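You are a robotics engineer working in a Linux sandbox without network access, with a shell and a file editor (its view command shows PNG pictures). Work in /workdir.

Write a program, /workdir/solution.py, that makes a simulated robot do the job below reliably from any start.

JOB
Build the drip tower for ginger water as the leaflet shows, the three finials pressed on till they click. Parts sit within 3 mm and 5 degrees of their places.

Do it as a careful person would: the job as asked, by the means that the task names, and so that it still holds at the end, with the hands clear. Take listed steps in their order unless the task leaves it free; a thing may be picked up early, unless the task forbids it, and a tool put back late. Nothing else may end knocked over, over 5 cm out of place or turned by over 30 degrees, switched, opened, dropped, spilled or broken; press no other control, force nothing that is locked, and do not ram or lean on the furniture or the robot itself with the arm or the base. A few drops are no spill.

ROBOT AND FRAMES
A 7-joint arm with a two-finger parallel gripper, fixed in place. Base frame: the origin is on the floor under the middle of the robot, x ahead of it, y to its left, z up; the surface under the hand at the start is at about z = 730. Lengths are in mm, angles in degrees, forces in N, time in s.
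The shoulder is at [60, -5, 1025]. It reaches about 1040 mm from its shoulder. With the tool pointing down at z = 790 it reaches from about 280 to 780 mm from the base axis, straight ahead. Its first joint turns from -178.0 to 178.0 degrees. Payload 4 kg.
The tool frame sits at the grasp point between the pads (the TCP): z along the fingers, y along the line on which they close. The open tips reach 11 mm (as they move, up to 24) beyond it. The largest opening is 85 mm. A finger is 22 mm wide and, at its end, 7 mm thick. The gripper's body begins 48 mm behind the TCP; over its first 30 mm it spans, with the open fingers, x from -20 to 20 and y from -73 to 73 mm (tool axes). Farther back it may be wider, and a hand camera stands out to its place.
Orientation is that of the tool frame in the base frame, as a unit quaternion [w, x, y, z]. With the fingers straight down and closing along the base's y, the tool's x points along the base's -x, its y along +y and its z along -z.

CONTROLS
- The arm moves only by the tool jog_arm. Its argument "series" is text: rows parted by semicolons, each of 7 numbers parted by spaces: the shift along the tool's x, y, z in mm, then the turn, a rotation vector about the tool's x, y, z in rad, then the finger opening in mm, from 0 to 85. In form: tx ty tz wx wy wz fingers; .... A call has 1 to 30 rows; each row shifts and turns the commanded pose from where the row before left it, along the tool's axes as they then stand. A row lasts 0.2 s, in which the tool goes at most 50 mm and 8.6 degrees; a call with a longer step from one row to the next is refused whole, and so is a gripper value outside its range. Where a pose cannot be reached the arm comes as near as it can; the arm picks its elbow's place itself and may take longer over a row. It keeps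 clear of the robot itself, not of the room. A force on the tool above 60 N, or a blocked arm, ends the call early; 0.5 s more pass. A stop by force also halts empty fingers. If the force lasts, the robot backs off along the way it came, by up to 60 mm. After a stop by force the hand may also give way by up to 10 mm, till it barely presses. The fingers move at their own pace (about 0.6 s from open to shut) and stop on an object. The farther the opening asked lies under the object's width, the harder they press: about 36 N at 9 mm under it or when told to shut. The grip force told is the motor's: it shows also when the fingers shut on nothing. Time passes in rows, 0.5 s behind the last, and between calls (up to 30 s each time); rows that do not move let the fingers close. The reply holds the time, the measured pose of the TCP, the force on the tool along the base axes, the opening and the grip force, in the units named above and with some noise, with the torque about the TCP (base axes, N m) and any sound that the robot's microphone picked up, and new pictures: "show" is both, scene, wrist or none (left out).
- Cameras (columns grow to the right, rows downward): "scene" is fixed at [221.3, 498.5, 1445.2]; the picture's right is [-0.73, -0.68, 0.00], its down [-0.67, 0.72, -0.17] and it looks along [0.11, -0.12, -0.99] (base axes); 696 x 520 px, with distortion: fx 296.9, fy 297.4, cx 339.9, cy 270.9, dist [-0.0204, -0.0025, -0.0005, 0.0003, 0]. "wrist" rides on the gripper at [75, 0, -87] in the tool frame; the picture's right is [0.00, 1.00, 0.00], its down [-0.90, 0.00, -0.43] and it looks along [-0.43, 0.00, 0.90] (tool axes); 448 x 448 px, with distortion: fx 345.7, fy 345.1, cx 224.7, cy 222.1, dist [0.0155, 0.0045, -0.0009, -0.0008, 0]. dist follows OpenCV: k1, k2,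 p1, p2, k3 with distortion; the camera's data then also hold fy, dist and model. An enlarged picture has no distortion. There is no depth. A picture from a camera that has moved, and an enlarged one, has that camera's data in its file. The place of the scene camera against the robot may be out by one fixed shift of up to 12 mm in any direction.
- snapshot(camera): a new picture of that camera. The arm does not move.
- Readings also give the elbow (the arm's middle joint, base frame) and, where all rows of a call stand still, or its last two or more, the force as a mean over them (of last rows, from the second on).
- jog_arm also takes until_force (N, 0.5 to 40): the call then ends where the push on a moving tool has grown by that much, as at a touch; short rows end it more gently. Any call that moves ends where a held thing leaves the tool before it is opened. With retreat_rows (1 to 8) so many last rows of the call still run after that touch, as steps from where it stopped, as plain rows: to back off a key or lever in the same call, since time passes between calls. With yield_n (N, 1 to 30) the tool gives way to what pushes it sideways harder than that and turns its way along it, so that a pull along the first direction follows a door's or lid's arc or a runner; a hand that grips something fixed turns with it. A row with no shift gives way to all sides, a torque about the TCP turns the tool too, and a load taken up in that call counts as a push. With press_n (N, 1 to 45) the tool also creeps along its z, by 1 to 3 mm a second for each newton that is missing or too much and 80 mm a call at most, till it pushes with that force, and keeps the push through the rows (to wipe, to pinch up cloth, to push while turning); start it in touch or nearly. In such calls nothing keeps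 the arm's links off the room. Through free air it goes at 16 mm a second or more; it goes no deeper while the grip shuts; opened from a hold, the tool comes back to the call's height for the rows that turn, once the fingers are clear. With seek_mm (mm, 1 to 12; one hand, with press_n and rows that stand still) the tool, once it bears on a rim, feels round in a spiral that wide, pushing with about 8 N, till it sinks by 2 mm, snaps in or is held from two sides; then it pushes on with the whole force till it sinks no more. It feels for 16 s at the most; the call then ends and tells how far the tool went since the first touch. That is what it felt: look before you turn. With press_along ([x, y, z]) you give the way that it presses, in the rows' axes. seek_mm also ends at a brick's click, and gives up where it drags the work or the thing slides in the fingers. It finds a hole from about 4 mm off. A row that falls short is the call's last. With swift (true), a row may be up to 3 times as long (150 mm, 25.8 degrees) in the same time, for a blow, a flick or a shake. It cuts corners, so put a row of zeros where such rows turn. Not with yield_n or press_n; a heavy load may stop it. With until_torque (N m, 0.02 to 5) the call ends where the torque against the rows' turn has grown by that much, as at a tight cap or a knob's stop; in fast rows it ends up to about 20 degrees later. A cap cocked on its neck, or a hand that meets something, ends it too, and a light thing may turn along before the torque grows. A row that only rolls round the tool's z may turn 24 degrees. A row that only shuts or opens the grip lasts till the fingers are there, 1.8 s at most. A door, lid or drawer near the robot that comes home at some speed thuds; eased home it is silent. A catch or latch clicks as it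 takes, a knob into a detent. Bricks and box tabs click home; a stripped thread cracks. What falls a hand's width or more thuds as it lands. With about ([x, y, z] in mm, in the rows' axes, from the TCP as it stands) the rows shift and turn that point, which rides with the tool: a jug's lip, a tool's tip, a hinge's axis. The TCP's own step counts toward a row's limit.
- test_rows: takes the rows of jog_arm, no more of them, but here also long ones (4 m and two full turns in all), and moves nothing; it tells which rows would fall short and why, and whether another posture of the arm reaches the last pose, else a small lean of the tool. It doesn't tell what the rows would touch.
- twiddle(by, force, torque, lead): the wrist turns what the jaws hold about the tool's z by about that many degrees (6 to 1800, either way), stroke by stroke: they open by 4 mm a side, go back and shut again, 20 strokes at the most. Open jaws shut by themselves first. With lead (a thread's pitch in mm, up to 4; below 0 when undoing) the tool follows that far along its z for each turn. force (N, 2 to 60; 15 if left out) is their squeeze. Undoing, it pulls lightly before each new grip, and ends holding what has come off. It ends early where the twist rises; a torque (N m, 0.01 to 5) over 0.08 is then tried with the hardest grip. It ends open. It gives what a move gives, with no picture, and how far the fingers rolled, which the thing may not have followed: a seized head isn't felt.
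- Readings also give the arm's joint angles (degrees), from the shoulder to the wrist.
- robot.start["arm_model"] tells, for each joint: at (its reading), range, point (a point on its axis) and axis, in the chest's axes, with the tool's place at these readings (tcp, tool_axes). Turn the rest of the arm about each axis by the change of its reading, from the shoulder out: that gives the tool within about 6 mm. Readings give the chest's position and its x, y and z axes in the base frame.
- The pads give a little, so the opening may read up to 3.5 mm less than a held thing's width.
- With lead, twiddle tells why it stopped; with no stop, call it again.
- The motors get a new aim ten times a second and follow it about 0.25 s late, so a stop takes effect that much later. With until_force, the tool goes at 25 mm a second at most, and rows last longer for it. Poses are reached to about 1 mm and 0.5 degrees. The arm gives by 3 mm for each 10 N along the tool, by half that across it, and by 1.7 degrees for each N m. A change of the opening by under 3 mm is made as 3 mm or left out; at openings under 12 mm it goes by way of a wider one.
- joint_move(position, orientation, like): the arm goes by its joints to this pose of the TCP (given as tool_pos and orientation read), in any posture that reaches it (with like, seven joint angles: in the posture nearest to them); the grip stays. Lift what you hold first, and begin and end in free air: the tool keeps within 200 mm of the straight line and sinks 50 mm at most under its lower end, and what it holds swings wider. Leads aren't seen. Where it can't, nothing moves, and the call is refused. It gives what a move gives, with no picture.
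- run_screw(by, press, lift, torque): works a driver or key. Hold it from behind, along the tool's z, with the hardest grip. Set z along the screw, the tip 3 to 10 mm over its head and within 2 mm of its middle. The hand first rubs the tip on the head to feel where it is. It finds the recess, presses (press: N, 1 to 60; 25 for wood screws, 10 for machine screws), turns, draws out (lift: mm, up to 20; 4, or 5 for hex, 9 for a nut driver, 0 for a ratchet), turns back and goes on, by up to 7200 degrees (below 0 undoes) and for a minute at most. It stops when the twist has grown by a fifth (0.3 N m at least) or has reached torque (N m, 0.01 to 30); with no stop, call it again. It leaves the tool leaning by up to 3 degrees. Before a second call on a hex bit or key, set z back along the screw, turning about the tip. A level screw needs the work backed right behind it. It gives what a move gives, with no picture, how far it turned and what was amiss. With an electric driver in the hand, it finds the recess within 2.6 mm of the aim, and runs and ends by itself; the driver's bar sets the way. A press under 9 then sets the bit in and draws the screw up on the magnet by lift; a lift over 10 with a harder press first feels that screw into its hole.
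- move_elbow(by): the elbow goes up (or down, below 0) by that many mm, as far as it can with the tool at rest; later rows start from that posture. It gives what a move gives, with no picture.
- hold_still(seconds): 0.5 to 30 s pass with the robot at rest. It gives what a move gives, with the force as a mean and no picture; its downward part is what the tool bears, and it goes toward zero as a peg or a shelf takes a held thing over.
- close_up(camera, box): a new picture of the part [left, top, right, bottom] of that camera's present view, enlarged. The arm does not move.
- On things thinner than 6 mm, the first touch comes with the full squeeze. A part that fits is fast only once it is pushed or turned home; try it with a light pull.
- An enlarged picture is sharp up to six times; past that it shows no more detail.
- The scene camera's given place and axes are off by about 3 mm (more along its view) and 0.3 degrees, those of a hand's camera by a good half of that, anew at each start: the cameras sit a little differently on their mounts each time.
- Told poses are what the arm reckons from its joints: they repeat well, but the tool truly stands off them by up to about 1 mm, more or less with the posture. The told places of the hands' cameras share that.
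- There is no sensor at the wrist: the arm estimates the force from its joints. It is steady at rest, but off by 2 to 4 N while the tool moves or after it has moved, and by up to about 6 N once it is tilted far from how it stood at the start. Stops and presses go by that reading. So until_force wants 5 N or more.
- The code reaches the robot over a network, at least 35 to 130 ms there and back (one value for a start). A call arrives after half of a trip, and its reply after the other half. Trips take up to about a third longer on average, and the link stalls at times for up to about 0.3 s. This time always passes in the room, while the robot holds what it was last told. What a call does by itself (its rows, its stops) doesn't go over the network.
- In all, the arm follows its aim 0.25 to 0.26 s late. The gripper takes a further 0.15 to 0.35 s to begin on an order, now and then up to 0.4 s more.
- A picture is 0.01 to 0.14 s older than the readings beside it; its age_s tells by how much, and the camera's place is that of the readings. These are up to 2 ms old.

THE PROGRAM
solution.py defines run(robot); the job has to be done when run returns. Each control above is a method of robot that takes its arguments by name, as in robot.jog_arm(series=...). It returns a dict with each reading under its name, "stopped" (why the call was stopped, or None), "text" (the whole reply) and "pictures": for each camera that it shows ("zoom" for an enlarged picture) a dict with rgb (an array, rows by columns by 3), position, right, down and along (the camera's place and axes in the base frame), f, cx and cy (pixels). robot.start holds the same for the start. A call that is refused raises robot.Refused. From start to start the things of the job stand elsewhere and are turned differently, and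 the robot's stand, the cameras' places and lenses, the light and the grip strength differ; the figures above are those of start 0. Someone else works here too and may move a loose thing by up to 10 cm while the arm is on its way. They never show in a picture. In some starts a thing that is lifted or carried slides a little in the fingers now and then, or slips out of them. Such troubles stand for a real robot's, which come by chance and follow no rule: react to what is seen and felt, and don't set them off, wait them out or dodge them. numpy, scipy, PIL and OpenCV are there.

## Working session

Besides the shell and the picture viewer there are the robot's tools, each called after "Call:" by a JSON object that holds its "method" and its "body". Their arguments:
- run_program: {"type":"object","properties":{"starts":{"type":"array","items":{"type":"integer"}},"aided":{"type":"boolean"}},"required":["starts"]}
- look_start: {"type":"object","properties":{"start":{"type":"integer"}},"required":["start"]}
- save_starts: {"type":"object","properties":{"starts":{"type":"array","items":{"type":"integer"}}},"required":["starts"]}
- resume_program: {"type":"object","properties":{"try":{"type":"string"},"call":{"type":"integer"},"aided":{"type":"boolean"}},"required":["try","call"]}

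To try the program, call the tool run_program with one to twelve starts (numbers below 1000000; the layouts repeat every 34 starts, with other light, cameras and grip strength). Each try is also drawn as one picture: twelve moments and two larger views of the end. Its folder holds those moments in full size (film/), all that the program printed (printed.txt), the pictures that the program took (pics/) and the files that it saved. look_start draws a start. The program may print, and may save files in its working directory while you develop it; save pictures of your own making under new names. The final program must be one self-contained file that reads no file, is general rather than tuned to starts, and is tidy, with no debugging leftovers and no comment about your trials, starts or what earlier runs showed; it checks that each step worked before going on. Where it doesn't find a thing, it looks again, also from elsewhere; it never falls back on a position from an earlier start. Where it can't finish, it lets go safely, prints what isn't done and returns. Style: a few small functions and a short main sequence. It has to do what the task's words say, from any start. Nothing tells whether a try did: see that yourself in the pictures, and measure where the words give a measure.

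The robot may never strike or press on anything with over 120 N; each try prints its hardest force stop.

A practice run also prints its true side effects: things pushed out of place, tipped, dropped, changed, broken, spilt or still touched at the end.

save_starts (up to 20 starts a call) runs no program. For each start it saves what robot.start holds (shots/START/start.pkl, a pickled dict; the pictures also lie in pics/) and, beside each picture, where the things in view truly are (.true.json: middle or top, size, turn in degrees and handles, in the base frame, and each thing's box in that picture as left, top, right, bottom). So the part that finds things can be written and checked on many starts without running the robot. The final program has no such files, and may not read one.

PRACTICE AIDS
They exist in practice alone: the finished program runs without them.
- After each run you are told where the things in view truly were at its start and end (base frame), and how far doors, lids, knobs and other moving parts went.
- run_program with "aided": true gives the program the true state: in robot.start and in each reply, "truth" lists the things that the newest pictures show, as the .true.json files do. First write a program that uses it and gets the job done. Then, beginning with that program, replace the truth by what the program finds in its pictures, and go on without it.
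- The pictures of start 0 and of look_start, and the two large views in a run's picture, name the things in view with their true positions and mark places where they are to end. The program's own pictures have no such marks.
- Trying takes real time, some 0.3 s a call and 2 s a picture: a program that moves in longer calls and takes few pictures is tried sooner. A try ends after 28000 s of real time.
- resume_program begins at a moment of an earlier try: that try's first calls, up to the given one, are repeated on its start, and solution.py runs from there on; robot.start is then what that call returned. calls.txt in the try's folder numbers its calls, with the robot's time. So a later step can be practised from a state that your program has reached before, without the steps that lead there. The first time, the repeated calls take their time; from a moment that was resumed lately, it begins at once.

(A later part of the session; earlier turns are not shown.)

View /workdir/v/s0.png

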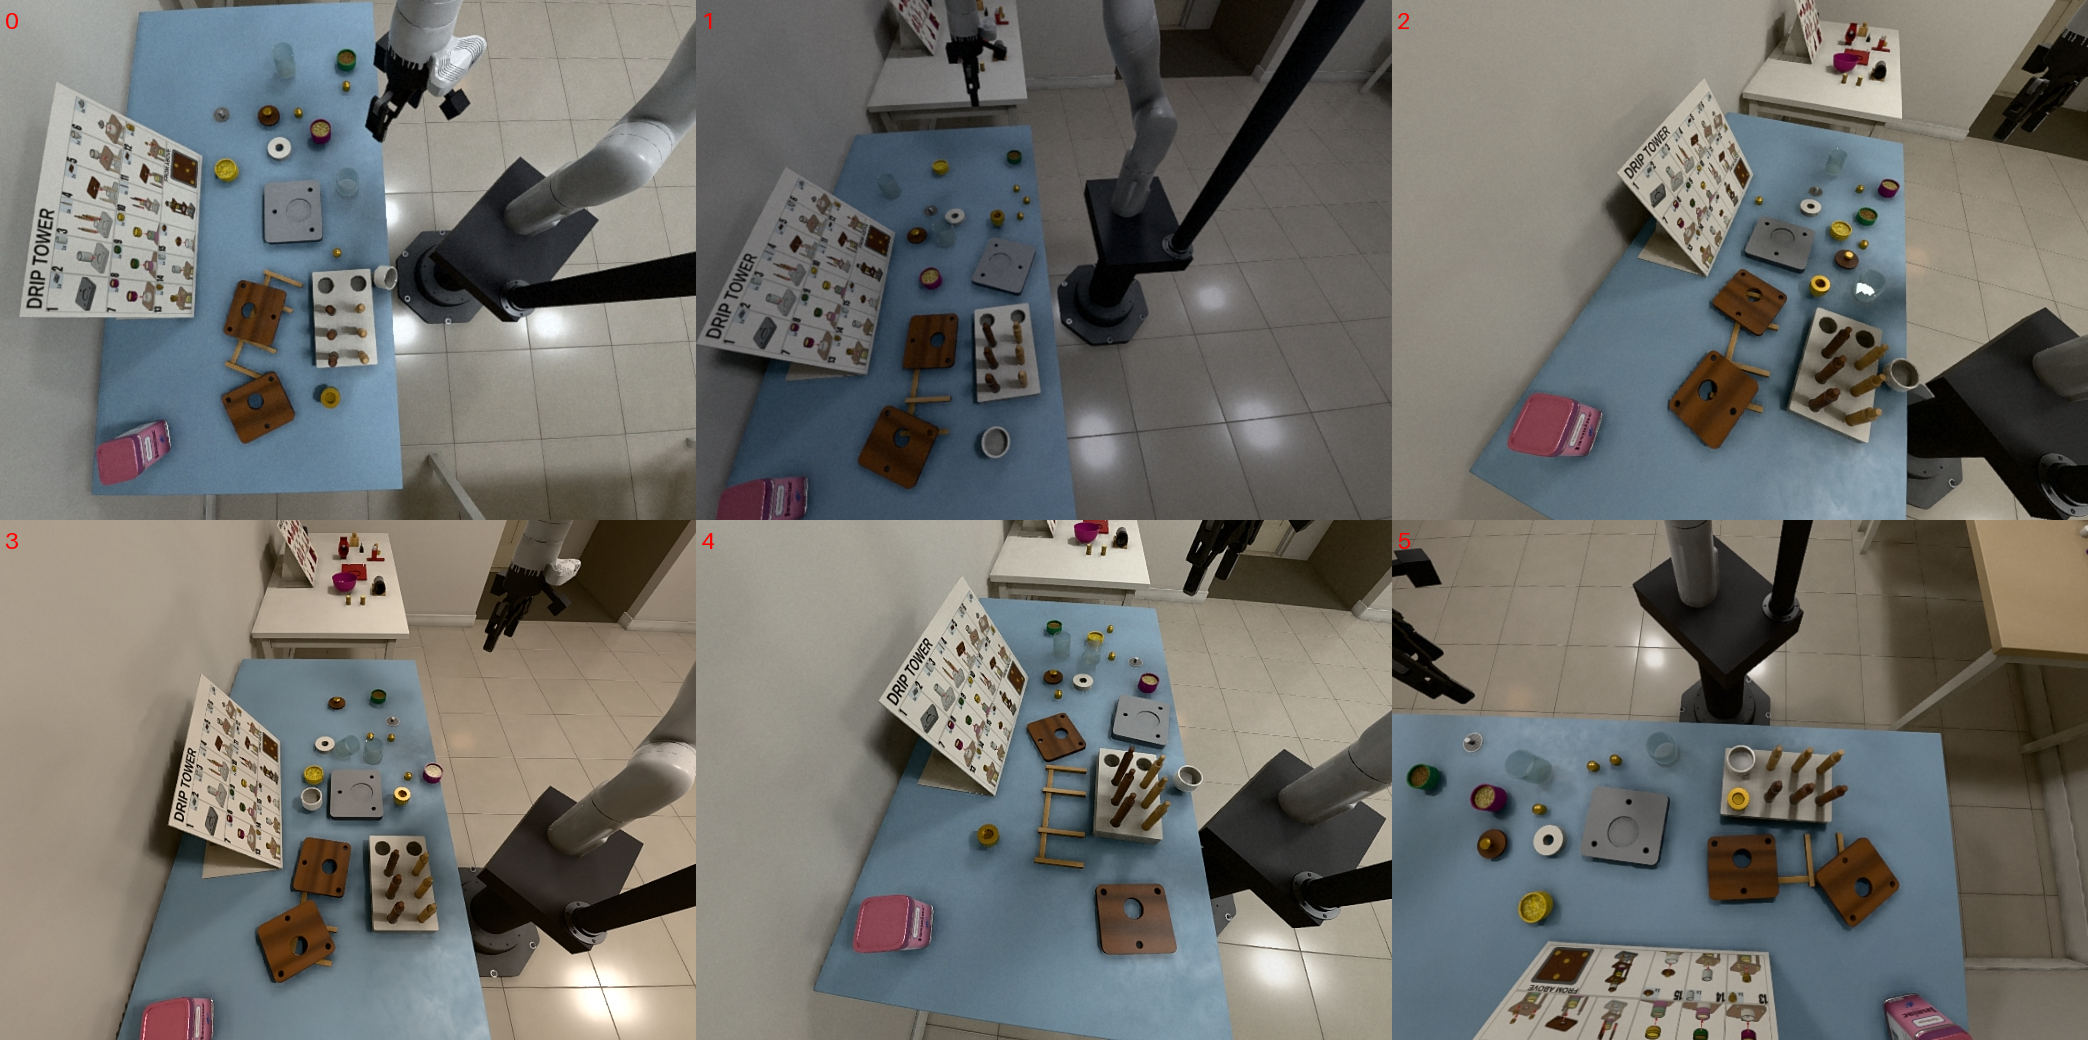

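View /workdir/v/s1.png

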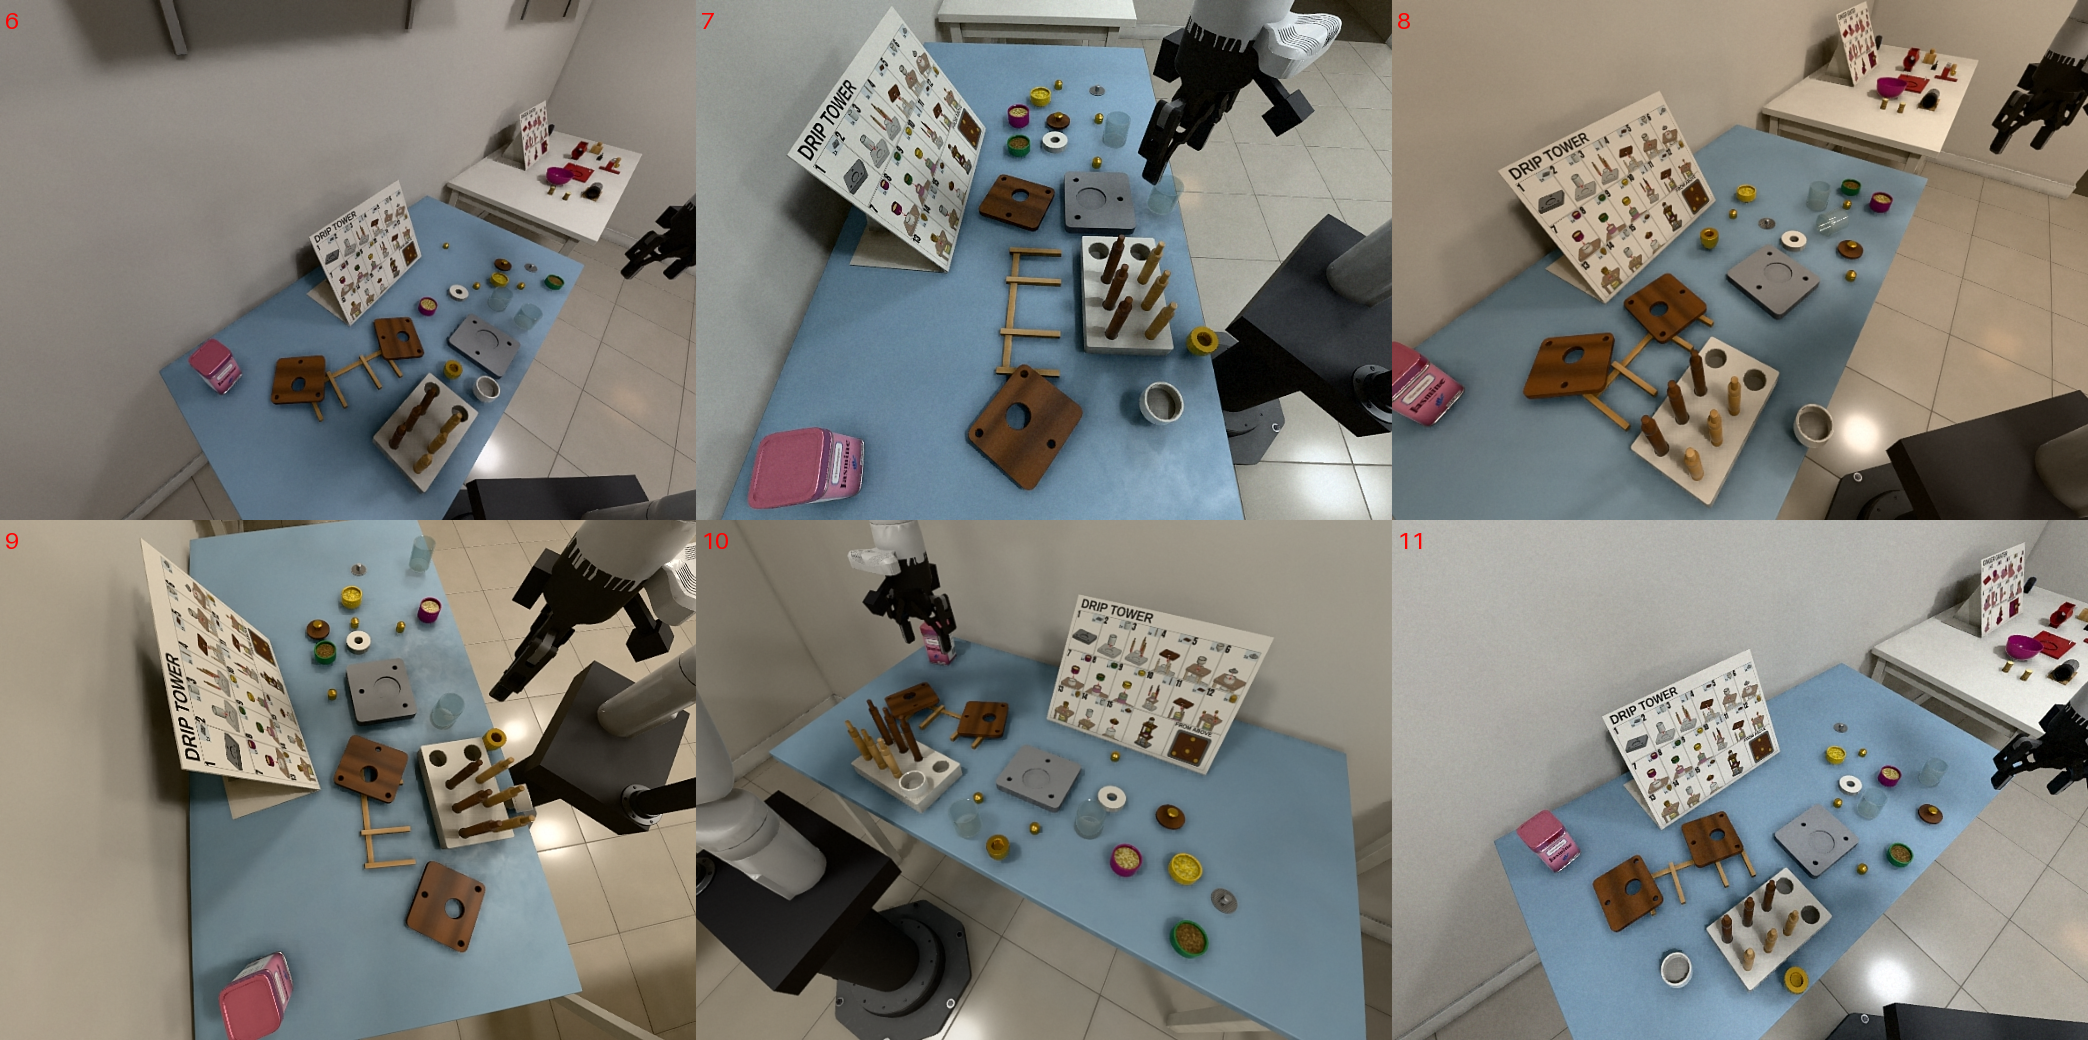

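```bash
cd /workdir; python3 -c "
import json,pickle,collections
T=collections.defaultdict(list)
for s in range(34):
    d=pickle.load(open(f'shots/{s}/start.pkl','rb'))
    seen=set()
    for c in ('scene','wrist'):
        for t in json.load(open(f'shots/{s}/pics/000_{c}.true.json'))['things']:
            k=(t['name'],tuple(t['centre']))
            if k in seen: continue
            seen.add(k); T[t['name']].append((s,t))
    p=d['pictures']['scene'];w=d['pictures']['wrist']
    print(s,d['tool_pos'],d['orientation'],p['position'],p['f'],p['rgb'].shape[:2],w['f'],w['rgb'].shape[:2],w['position'],d['chest position'])
for n,l in T.items():
    print(n,len(l),set(tuple(t['size']) for s,t in l))
for n in ['drip funnel','drip valve','tower deck']:
    print(n)
    for s,t in T[n]: print(' ',s,[int(x) for x in t['centre']],t['yaw'],t['tilt'],t['foot_top_z'])
"
```

```text
0 [381.8, 178.5, 989.2] [0.0, 0.0, 1.0, 0.0] [ 221.3  498.5 1445.2] 296.9 (520, 696) 345.7 (448, 448) [ 307.9  178.  1075.9] [0.0, -0.1, 1024.7]
1 [498.5, -217.5, 1000.3] [0.001, 0.001, 1.0, -0.001] [ 399.5  643.8 1446.1] 298.0 (520, 696) 345.7 (448, 448) [ 423.5 -217.8 1087.4] [-0.0, -0.1, 1024.8]
2 [444.3, -47.0, 1035.8] [0.0, 0.0, 1.0, 0.001] [ 226.2  647.  1286.5] 272.7 (520, 696) 345.7 (448, 448) [ 369.   -46.3 1122.9] [-0.1, 0.0, 1024.9]
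3 [452.1, -84.0, 1073.3] [0.0, 0.0, 1.0, 0.0] [ 224.9  645.3 1447. ] 306.3 (520, 696) 345.7 (448, 448) [ 378.   -84.9 1160.1] [-0.0, -0.1, 1024.7]
4 [447.9, 105.8, 1082.7] [0.0, -0.002, 1.0, 0.0] [ 224.6  646.4 1285.9] 271.2 (520, 696) 345.7 (448, 448) [ 374.   105.  1169.5] [0.1, -0.0, 1025.0]
5 [538.3, 75.3, 975.2] [0.0, 0.0, 1.0, 0.0] [ 398.4  498.2 1284.7] 271.2 (520, 696) 345.7 (448, 448) [ 462.5   75.4 1062.5] [0.0, 0.2, 1025.0]
6 [445.0, -113.7, 1068.2] [0.0, -0.001, 1.0, 0.0] [  58.5  500.  1447.9] 279.8 (520, 696) 345.7 (448, 448) [ 369.2 -113.2 1155. ] [-0.0, -0.1, 1024.7]
7 [358.9, 287.2, 999.3] [0.0, -0.002, 1.0, -0.001] [ 224.6  645.9 1286.1] 345.3 (520, 696) 345.7 (448, 448) [ 285.   287.5 1086.2] [-0.1, -0.0, 1024.8]
8 [520.3, -135.7, 1002.0] [0.0, 0.0, 1.0, 0.0] [  58.   498.4 1287.5] 332.3 (520, 696) 345.7 (448, 448) [ 444.4 -135.2 1088.8] [-0.1, -0.0, 1024.7]
9 [349.8, 297.7, 986.5] [-0.001, 0.0, 1.0, 0.0] [ 401.9  647.4 1285.5] 271.2 (520, 696) 345.7 (448, 448) [ 276.   297.1 1073.6] [-0.0, -0.0, 1024.9]
10 [494.6, -22.0, 986.9] [0.001, 0.004, 1.0, 0.001] [  56.4 -496.5 1287.5] 316.7 (520, 696) 345.7 (448, 448) [ 418.6  -20.3 1073.6] [0.2, 0.2, 1024.7]
11 [456.1, 58.3, 1028.7] [0.0, 0.0, 1.0, 0.0] [  57.4  500.9 1447.6] 336.8 (520, 696) 345.7 (448, 448) [ 381.7   57.9 1115.5] [0.1, -0.1, 1024.9]
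12 [489.4, 201.5, 1007.0] [0.0, 0.0, 1.0, 0.0] [ 400.   645.5 1445.8] 355.1 (520, 696) 345.7 (448, 448) [ 414.   200.3 1093.7] [-0.1, -0.2, 1024.8]
13 [467.1, -278.3, 1020.1] [0.0, 0.0, 1.0, 0.0] [  55.4  643.1 1448.1] 353.7 (520, 696) 345.7 (448, 448) [ 390.4 -278.  1106.7] [-0.1, -0.2, 1024.8]
14 [359.0, 361.5, 1038.0] [0.0, 0.0, 1.0, 0.0] [ 399.6  499.1 1285. ] 271.2 (520, 696) 345.7 (448, 448) [ 284.7  361.2 1125. ] [0.0, -0.1, 1024.9]
15 [304.5, 344.6, 1026.2] [0.0, 0.0, 1.0, 0.0] [  58.8 -492.1 1294.7] 300.1 (520, 696) 345.7 (448, 448) [ 228.5  345.  1113.1] [-0.1, 0.0, 1024.8]
16 [524.6, -141.7, 1014.4] [0.0, 0.0, 1.0, 0.0] [ 398.9  643.7 1446.8] 316.5 (520, 696) 345.7 (448, 448) [ 450.4 -141.2 1101.2] [-0.1, -0.1, 1024.9]
17 [449.0, 135.7, 1048.2] [0.001, 0.0, 1.0, 0.0] [ 402.2  646.3 1445.2] 297.8 (520, 696) 345.7 (448, 448) [ 373.8  134.9 1135. ] [0.1, -0.0, 1024.9]
18 [472.0, -216.5, 1063.2] [0.0, -0.001, 1.0, -0.001] [ 226.   496.  1446.8] 317.1 (520, 696) 345.7 (448, 448) [ 395.4 -215.9 1150.1] [0.1, -0.1, 1024.9]
19 [494.6, -226.8, 1059.9] [0.002, -0.001, 1.0, -0.001] [ 400.9  643.6 1446.3] 278.8 (520, 696) 345.7 (448, 448) [ 420.3 -227.4 1146.6] [0.1, 0.1, 1024.8]
20 [223.3, 401.8, 1049.5] [0.0, -0.001, 1.0, 0.0] [ 224.8 -490.8 1450.3] 343.4 (520, 696) 345.7 (448, 448) [ 149.1  401.5 1136.4] [-0.1, -0.2, 1024.7]
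21 [259.2, 380.0, 1061.1] [0.0, -0.001, 1.0, 0.001] [ 224.4  645.  1287. ] 312.4 (520, 696) 345.7 (448, 448) [ 184.3  378.6 1148.1] [-0.1, -0.1, 1024.7]
22 [322.5, 327.8, 1071.2] [0.0, 0.001, 1.0, 0.002] [ 403.1  646.2 1445.5] 336.2 (520, 696) 345.7 (448, 448) [ 247.4  326.8 1157.8] [-0.2, 0.2, 1024.8]
23 [237.6, 404.2, 978.4] [0.0, 0.001, 1.0, 0.0] [ 221.1 -642.  1448.1] 328.7 (520, 696) 345.7 (448, 448) [ 163.3  404.  1065.1] [0.0, -0.2, 1024.7]
24 [542.0, 41.3, 984.8] [0.0, 0.001, 1.0, 0.0] [  57.7 -644.6 1288.9] 354.3 (520, 696) 345.7 (448, 448) [ 465.7   40.4 1071.7] [0.2, -0.1, 1024.7]
25 [541.3, -168.9, 977.8] [-0.001, -0.001, 1.0, 0.0] [  56.2 -495.4 1287.9] 307.3 (520, 696) 345.7 (448, 448) [ 466.4 -170.5 1064.6] [0.1, 0.1, 1024.9]
26 [511.8, -182.7, 1003.3] [0.0, 0.0, 1.0, 0.0] [  58.2  499.5 1447.6] 271.2 (520, 696) 345.7 (448, 448) [ 436.4 -181.9 1090.3] [0.0, 0.1, 1024.8]
27 [529.9, -121.5, 974.0] [0.0, 0.0, 1.0, 0.0] [  56.4 -498.8 1446.9] 385.4 (520, 696) 345.7 (448, 448) [ 454.9 -120.4 1061. ] [-0.0, -0.1, 1024.7]
28 [431.9, 137.5, 1030.7] [0.001, 0.0, 1.0, 0.0] [ 222.7 -492.8 1447.2] 358.4 (520, 696) 345.7 (448, 448) [ 357.3  138.4 1117.4] [-0.3, -0.1, 1024.8]
29 [206.6, 410.8, 1043.5] [0.0, 0.0, 1.0, 0.0] [ 396.2  645.1 1446.8] 316.3 (520, 696) 345.7 (448, 448) [ 130.9  410.1 1130.5] [0.0, 0.0, 1025.0]
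30 [416.5, -195.3, 1070.9] [0.0, 0.001, 1.0, 0.0] [ 222.3  643.1 1447.5] 316.3 (520, 696) 345.7 (448, 448) [ 342.2 -194.9 1157.8] [0.0, 0.0, 1024.8]
31 [336.3, 296.1, 1079.3] [0.0, 0.001, 1.0, 0.0] [ 402.   498.5 1445.3] 316.3 (520, 696) 345.7 (448, 448) [ 260.7  296.5 1166.5] [-0.0, 0.0, 1024.8]
32 [425.1, 120.4, 1059.7] [0.0, 0.0, 1.0, 0.0] [ 401.9  496.2 1285.1] 271.2 (520, 696) 345.7 (448, 448) [ 349.3  121.3 1146.8] [0.0, -0.1, 1025.0]
33 [268.6, 373.1, 1046.5] [-0.001, 0.0, 1.0, 0.0] [ 399.7  645.1 1285.5] 271.2 (520, 696) 345.7 (448, 448) [ 192.6  373.6 1133.4] [-0.0, -0.1, 1024.8]
tower base 34 {(156.0, 140.0, 22.0)}
pale post 102 {(18.0, 18.0, 123.0)}
dark post 102 {(18.0, 18.0, 144.0)}
tower deck 68 {(132.0, 118.0, 12.0)}
ginger basket 34 {(53.0, 53.0, 34.0)}
cumin basket 34 {(53.0, 53.0, 26.0)}
lemon peel basket 34 {(53.0, 53.0, 26.0)}
carafe 34 {(58.0, 58.0, 62.0)}
drip funnel 34 {(53.0, 53.0, 56.0)}
filter disc 34 {(44.0, 44.0, 17.0)}
drip valve 34 {(41.0, 41.0, 48.0)}
drip funnel
  0 [218, 356, 751] -127.0 51 [707.0, 795.0]
  1 [475, 626, 758] 96.0 0 [730.0, 786.0]
  2 [204, 309, 758] 149.0 0 [730.0, 786.0]
  3 [585, 397, 758] -51.0 0 [730.0, 786.0]
  4 [262, 174, 758] 34.0 0 [730.0, 786.0]
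  5 [283, 395, 764] -47.0 0 [736.0, 792.0]
  6 [338, 145, 758] 131.0 0 [730.0, 786.0]
  7 [172, 446, 758] -94.0 0 [730.0, 786.0]
  8 [202, 347, 758] 119.0 0 [730.0, 786.0]
  9 [179, 327, 751] -139.0 51 [712.0, 789.0]
  10 [306, -76, 764] -94.0 0 [736.0, 792.0]
  11 [165, 613, 758] 159.0 0 [730.0, 786.0]
  12 [419, 182, 758] 130.0 0 [730.0, 786.0]
  13 [402, 288, 758] 142.0 0 [730.0, 786.0]
  14 [170, 553, 758] 44.0 0 [730.0, 786.0]
  15 [463, 50, 758] 172.0 0 [730.0, 786.0]
  16 [100, 410, 758] 79.0 0 [730.0, 786.0]
  17 [133, 448, 758] 45.0 0 [730.0, 786.0]
  18 [187, 327, 758] 154.0 0 [730.0, 786.0]
  19 [424, 187, 751] 1.0 51 [704.0, 797.0]
  20 [385, 186, 758] 131.0 0 [730.0, 786.0]
  21 [95, 422, 758] 45.0 0 [730.0, 786.0]
  22 [236, 289, 751] 20.0 51 [704.0, 798.0]
  23 [283, 199, 758] 175.0 0 [730.0, 786.0]
  24 [292, -286, 758] 82.0 0 [730.0, 786.0]
  25 [326, -189, 758] -149.0 0 [730.0, 786.0]
  26 [394, 107, 758] -35.0 0 [730.0, 786.0]
  27 [320, -317, 758] 170.0 0 [730.0, 786.0]
  28 [412, 65, 758] 7.0 0 [730.0, 786.0]
  29 [221, 531, 758] -48.0 0 [730.0, 786.0]
  30 [532, 75, 758] 50.0 0 [730.0, 786.0]
  31 [161, 516, 758] -106.0 0 [730.0, 786.0]
  32 [245, 396, 758] 90.0 0 [730.0, 786.0]
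  33 [255, 325, 758] 138.0 0 [730.0, 786.0]
drip valve
  0 [121, 632, 754] 156.0 0 [730.0, 778.0]
  1 [465, 37, 754] -140.0 0 [730.0, 778.0]
  2 [430, 329, 754] -52.0 0 [730.0, 778.0]
  3 [428, 217, 754] 22.0 0 [730.0, 778.0]
  4 [429, 599, 754] 65.0 0 [730.0, 778.0]
  5 [339, 447, 760] -47.0 0 [736.0, 784.0]
  6 [390, 210, 754] -138.0 0 [730.0, 778.0]
  7 [186, 322, 754] 134.0 0 [730.0, 778.0]
  8 [651, 428, 754] 164.0 0 [730.0, 778.0]
  9 [278, 241, 754] 28.0 0 [730.0, 778.0]
  10 [271, -307, 754] 34.0 0 [730.0, 778.0]
  11 [174, 399, 754] 142.0 0 [730.0, 778.0]
  12 [468, 226, 754] 132.0 0 [730.0, 778.0]
  13 [323, -250, 754] 109.0 0 [730.0, 778.0]
  14 [664, 282, 754] 130.0 0 [730.0, 778.0]
  15 [273, 152, 754] 31.0 0 [730.0, 778.0]
  16 [251, 168, 754] 98.0 0 [730.0, 778.0]
  17 [608, 298, 754] -145.0 0 [730.0, 778.0]
  18 [228, 422, 754] 64.0 0 [730.0, 778.0]
  19 [266, 307, 749] -28.0 72 [713.0, 784.0]
  20 [187, 321, 754] -92.0 0 [730.0, 778.0]
  21 [412, 69, 754] 116.0 0 [730.0, 778.0]
  22 [391, 309, 760] -47.0 0 [736.0, 784.0]
  23 [578, 77, 754] -23.0 0 [730.0, 778.0]
  24 [358, -160, 754] 166.0 0 [730.0, 778.0]
  25 [608, -100, 754] -14.0 0 [730.0, 778.0]
  26 [184, 257, 749] 72.0 72 [719.0, 778.0]
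  27 [234, -245, 754] 59.0 0 [730.0, 778.0]
  28 [187, 267, 754] 171.0 0 [730.0, 778.0]
  29 [346, 147, 754] -10.0 0 [730.0, 778.0]
  30 [334, 171, 754] -74.0 0 [730.0, 778.0]
  31 [56, 449, 754] 137.0 0 [730.0, 778.0]
  32 [664, 228, 754] -110.0 0 [730.0, 778.0]
  33 [205, 618, 754] 112.0 0 [730.0, 778.0]
tower deck
  0 [221, 763, 743] 69.0 7 [730.0, 756.0]
  0 [377, 619, 748] 119.0 0 [742.0, 754.0]
  1 [679, 616, 744] -25.0 8 [730.0, 759.0]
  1 [631, 398, 748] -92.0 0 [742.0, 754.0]
  2 [327, 633, 748] 117.0 8 [730.0, 765.0]
  2 [473, 481, 748] 28.0 0 [742.0, 754.0]
  3 [358, 641, 748] -106.0 0 [742.0, 754.0]
  3 [436, 493, 748] -53.0 0 [742.0, 754.0]
  4 [140, 473, 736] 52.0 0 [730.0, 742.0]
  4 [562, 305, 736] -14.0 0 [730.0, 742.0]
  5 [273, 714, 746] 172.0 7 [730.0, 762.0]
  5 [418, 545, 748] -40.0 0 [742.0, 754.0]
  6 [373, 604, 745] -89.0 8 [730.0, 761.0]
  6 [499, 333, 743] 8.0 5 [730.0, 756.0]
  7 [284, 603, 743] 100.0 4 [730.0, 755.0]
  7 [624, 330, 736] 26.0 0 [730.0, 742.0]
  8 [398, 718, 742] 84.0 6 [730.0, 755.0]
  8 [487, 546, 748] -147.0 0 [742.0, 754.0]
  9 [187, 582, 736] -79.0 0 [730.0, 742.0]
  9 [456, 442, 748] -165.0 0 [742.0, 754.0]
  10 [555, 170, 745] 150.0 6 [730.0, 761.0]
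  10 [581, -61, 748] 24.0 0 [742.0, 754.0]
  11 [308, 757, 744] 40.0 7 [730.0, 758.0]
  11 [461, 597, 745] 29.0 8 [730.0, 760.0]
  12 [352, 621, 748] -71.0 0 [742.0, 754.0]
  12 [493, 505, 748] -38.0 0 [742.0, 754.0]
  13 [598, 241, 747] 75.0 9 [730.0, 764.0]
  13 [536, 44, 748] -93.0 0 [742.0, 754.0]
  14 [354, 662, 748] -108.0 0 [742.0, 754.0]
  14 [473, 523, 748] -43.0 0 [742.0, 754.0]
  15 [532, 567, 736] -149.0 0 [730.0, 742.0]
  15 [499, 353, 748] -43.0 0 [742.0, 754.0]
  16 [307, 566, 745] -111.0 6 [730.0, 760.0]
  16 [447, 406, 748] -49.0 0 [742.0, 754.0]
  17 [276, 598, 743] -57.0 6 [730.0, 757.0]
  17 [448, 439, 748] 50.0 0 [742.0, 754.0]
  18 [419, 500, 748] -174.0 0 [742.0, 754.0]
  18 [546, 372, 748] 44.0 0 [742.0, 754.0]
  19 [295, 587, 736] 145.0 0 [730.0, 742.0]
  19 [630, 399, 744] -46.0 7 [730.0, 757.0]
  20 [469, 641, 736] 92.0 0 [730.0, 742.0]
  20 [521, 446, 747] -141.0 9 [730.0, 765.0]
  21 [327, 587, 746] -24.0 7 [730.0, 762.0]
  21 [445, 413, 748] 133.0 0 [742.0, 754.0]
  22 [328, 625, 744] 26.0 6 [730.0, 758.0]
  22 [501, 458, 748] -42.0 0 [742.0, 754.0]
  23 [303, 637, 743] -61.0 5 [730.0, 757.0]
  23 [427, 483, 746] 53.0 8 [730.0, 763.0]
  24 [535, 298, 742] 161.0 6 [730.0, 754.0]
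  24 [580, 78, 748] 23.0 10 [730.0, 765.0]
  25 [570, 212, 748] -136.0 0 [742.0, 754.0]
  25 [545, 24, 748] -98.0 0 [742.0, 754.0]
  26 [77, 494, 736] 33.0 0 [730.0, 742.0]
  26 [337, 618, 748] -45.0 9 [730.0, 765.0]
  27 [579, 97, 748] -174.0 0 [742.0, 754.0]
  27 [568, -88, 748] -92.0 0 [742.0, 754.0]
  28 [274, 620, 736] -139.0 0 [730.0, 742.0]
  28 [450, 428, 746] 55.0 8 [730.0, 761.0]
  29 [356, 587, 747] -174.0 8 [730.0, 765.0]
  29 [472, 426, 748] -146.0 0 [742.0, 754.0]
  30 [409, 573, 745] 19.0 9 [730.0, 760.0]
  30 [552, 405, 748] -156.0 0 [742.0, 754.0]
  31 [224, 641, 747] -40.0 8 [730.0, 764.0]
  31 [363, 486, 748] -66.0 0 [742.0, 754.0]
  32 [383, 470, 747] -99.0 7 [730.0, 764.0]
  32 [527, 330, 748] -56.0 0 [742.0, 754.0]
  33 [500, 715, 736] 125.0 0 [730.0, 742.0]
  33 [552, 439, 736] -39.0 0 [730.0, 742.0]
```

```bash
cd /workdir; python3 -c "
import json,pickle,collections
for s in range(34):
    print(s,[t['name'] for t in json.load(open(f'shots/{s}/pics/000_wrist.true.json'))['things'] if t['name'] not in ('tower base','pale post','dark post','tower deck','ginger basket','cumin basket','lemon peel basket','carafe','drip funnel','filter disc','drip valve')], [(t['centre'],t['yaw']) for t in json.load(open(f'shots/{s}/pics/000_scene.true.json'))['things'] if t['name']=='tower base'],[(t['name'],t['tilt']) for t in json.load(open(f'shots/{s}/pics/000_scene.true.json'))['things'] if t['tilt']>0 and t['name']!='tower deck'])
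"
cat > top.py <<'E'
import pickle,numpy as np,cv2,json
from PIL import Image,ImageDraw
def proj(p,X):
    d=np.asarray(X,float)-p['position']
    z=d@p['along'];x=d@p['right']/z;y=d@p['down']/z
    if 'dist' in p:
        k1,k2,p1,p2,k3=p['dist'];r=x*x+y*y;f=1+k1*r+k2*r*r+k3*r**3
        x,y=x*f+2*p1*x*y+p2*(r+2*x*x),y*f+p1*(r+2*y*y)+2*p2*x*y
    return np.stack([x*p['f']+p['cx'],y*p.get('fy',p['f'])+p['cy']],-1),z
if __name__=='__main__':
  for g in range(2):
    m=Image.new('RGB',(520*4,330*5))
    for k in range(17):
        s=g*17+k
        p=pickle.load(open(f'shots/{s}/start.pkl','rb'))['pictures']['scene']
        T=json.load(open(f'shots/{s}/pics/000_scene.true.json'))['things']
        a=np.radians([t for t in T if t['name']=='pale post'][0]['yaw'])
        u=np.array([np.cos(a),np.sin(a),0]);v=np.array([-u[1],u[0],0])
        i,j=np.meshgrid(np.arange(520),np.arange(330))
        X=((i-260)*2.4)[...,None]*u+((330-j)*2.4+150)[...,None]*v+[0,0,730]
        uv,z=proj(p,X)
        im=Image.fromarray(cv2.remap(p['rgb'],uv.astype('f4'),None,cv2.INTER_LINEAR));ImageDraw.Draw(im).text((5,5),str(s),fill='red',font_size=24)
        m.paste(im,((k%4)*520,(k//4)*330))
    m.save(f'v/t{g}.png')
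E
python3 top.py
```

```text
0 [] [([487.0, 382.0, 741.0], -44.0)] [('drip funnel', 51)]
1 [] [([448.0, 193.0, 741.0], 69.0)] []
2 [] [([591.0, 328.0, 741.0], 43.0)] []
3 [] [([528.0, 287.0, 741.0], -45.0)] []
4 [] [([457.0, 91.0, 741.0], -55.0)] []
5 [] [([536.0, 329.0, 741.0], 131.0)] []
6 [] [([478.0, 91.0, 741.0], 46.0)] []
7 [] [([507.0, 209.0, 741.0], 136.0)] []
8 [] [([515.0, 312.0, 741.0], 31.0)] []
9 [] [([547.0, 266.0, 741.0], -45.0)] [('drip funnel', 51)]
10 [] [([478.0, -283.0, 741.0], -89.0)] []
11 [] [([489.0, 347.0, 741.0], -46.0)] []
12 [] [([549.0, 308.0, 741.0], -43.0)] []
13 [] [([516.0, -193.0, 741.0], 46.0)] []
14 [] [([465.0, 311.0, 741.0], -44.0)] []
15 [] [([547.0, 157.0, 741.0], -41.0)] []
16 [] [([536.0, 217.0, 741.0], -50.0)] []
17 [] [([809.0, 94.0, 741.0], -142.0)] []
18 [] [([699.0, 174.0, 741.0], 133.0)] []
19 [] [([579.0, 224.0, 741.0], 132.0)] [('drip funnel', 51), ('drip valve', 72)]
20 [] [([653.0, 277.0, 741.0], -41.0)] []
21 [] [([549.0, 202.0, 741.0], -48.0)] []
22 [] [([604.0, 253.0, 741.0], -40.0)] [('drip funnel', 51)]
23 [] [([482.0, 234.0, 741.0], -45.0)] []
24 [] [([540.0, -163.0, 741.0], 132.0)] []
25 [] [([495.0, -185.0, 741.0], -90.0)] []
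26 [] [([456.0, 253.0, 741.0], -134.0)] [('drip valve', 72)]
27 [] [([483.0, -277.0, 741.0], -88.0)] []
28 [] [([566.0, 204.0, 741.0], -125.0)] []
29 [] [([530.0, 205.0, 741.0], -45.0)] []
30 [] [([601.0, 205.0, 741.0], -45.0)] []
31 [] [([460.0, 276.0, 741.0], -45.0)] []
32 [] [([561.0, 128.0, 741.0], 45.0)] []
33 [] [([423.0, 281.0, 741.0], -167.0)] []
```

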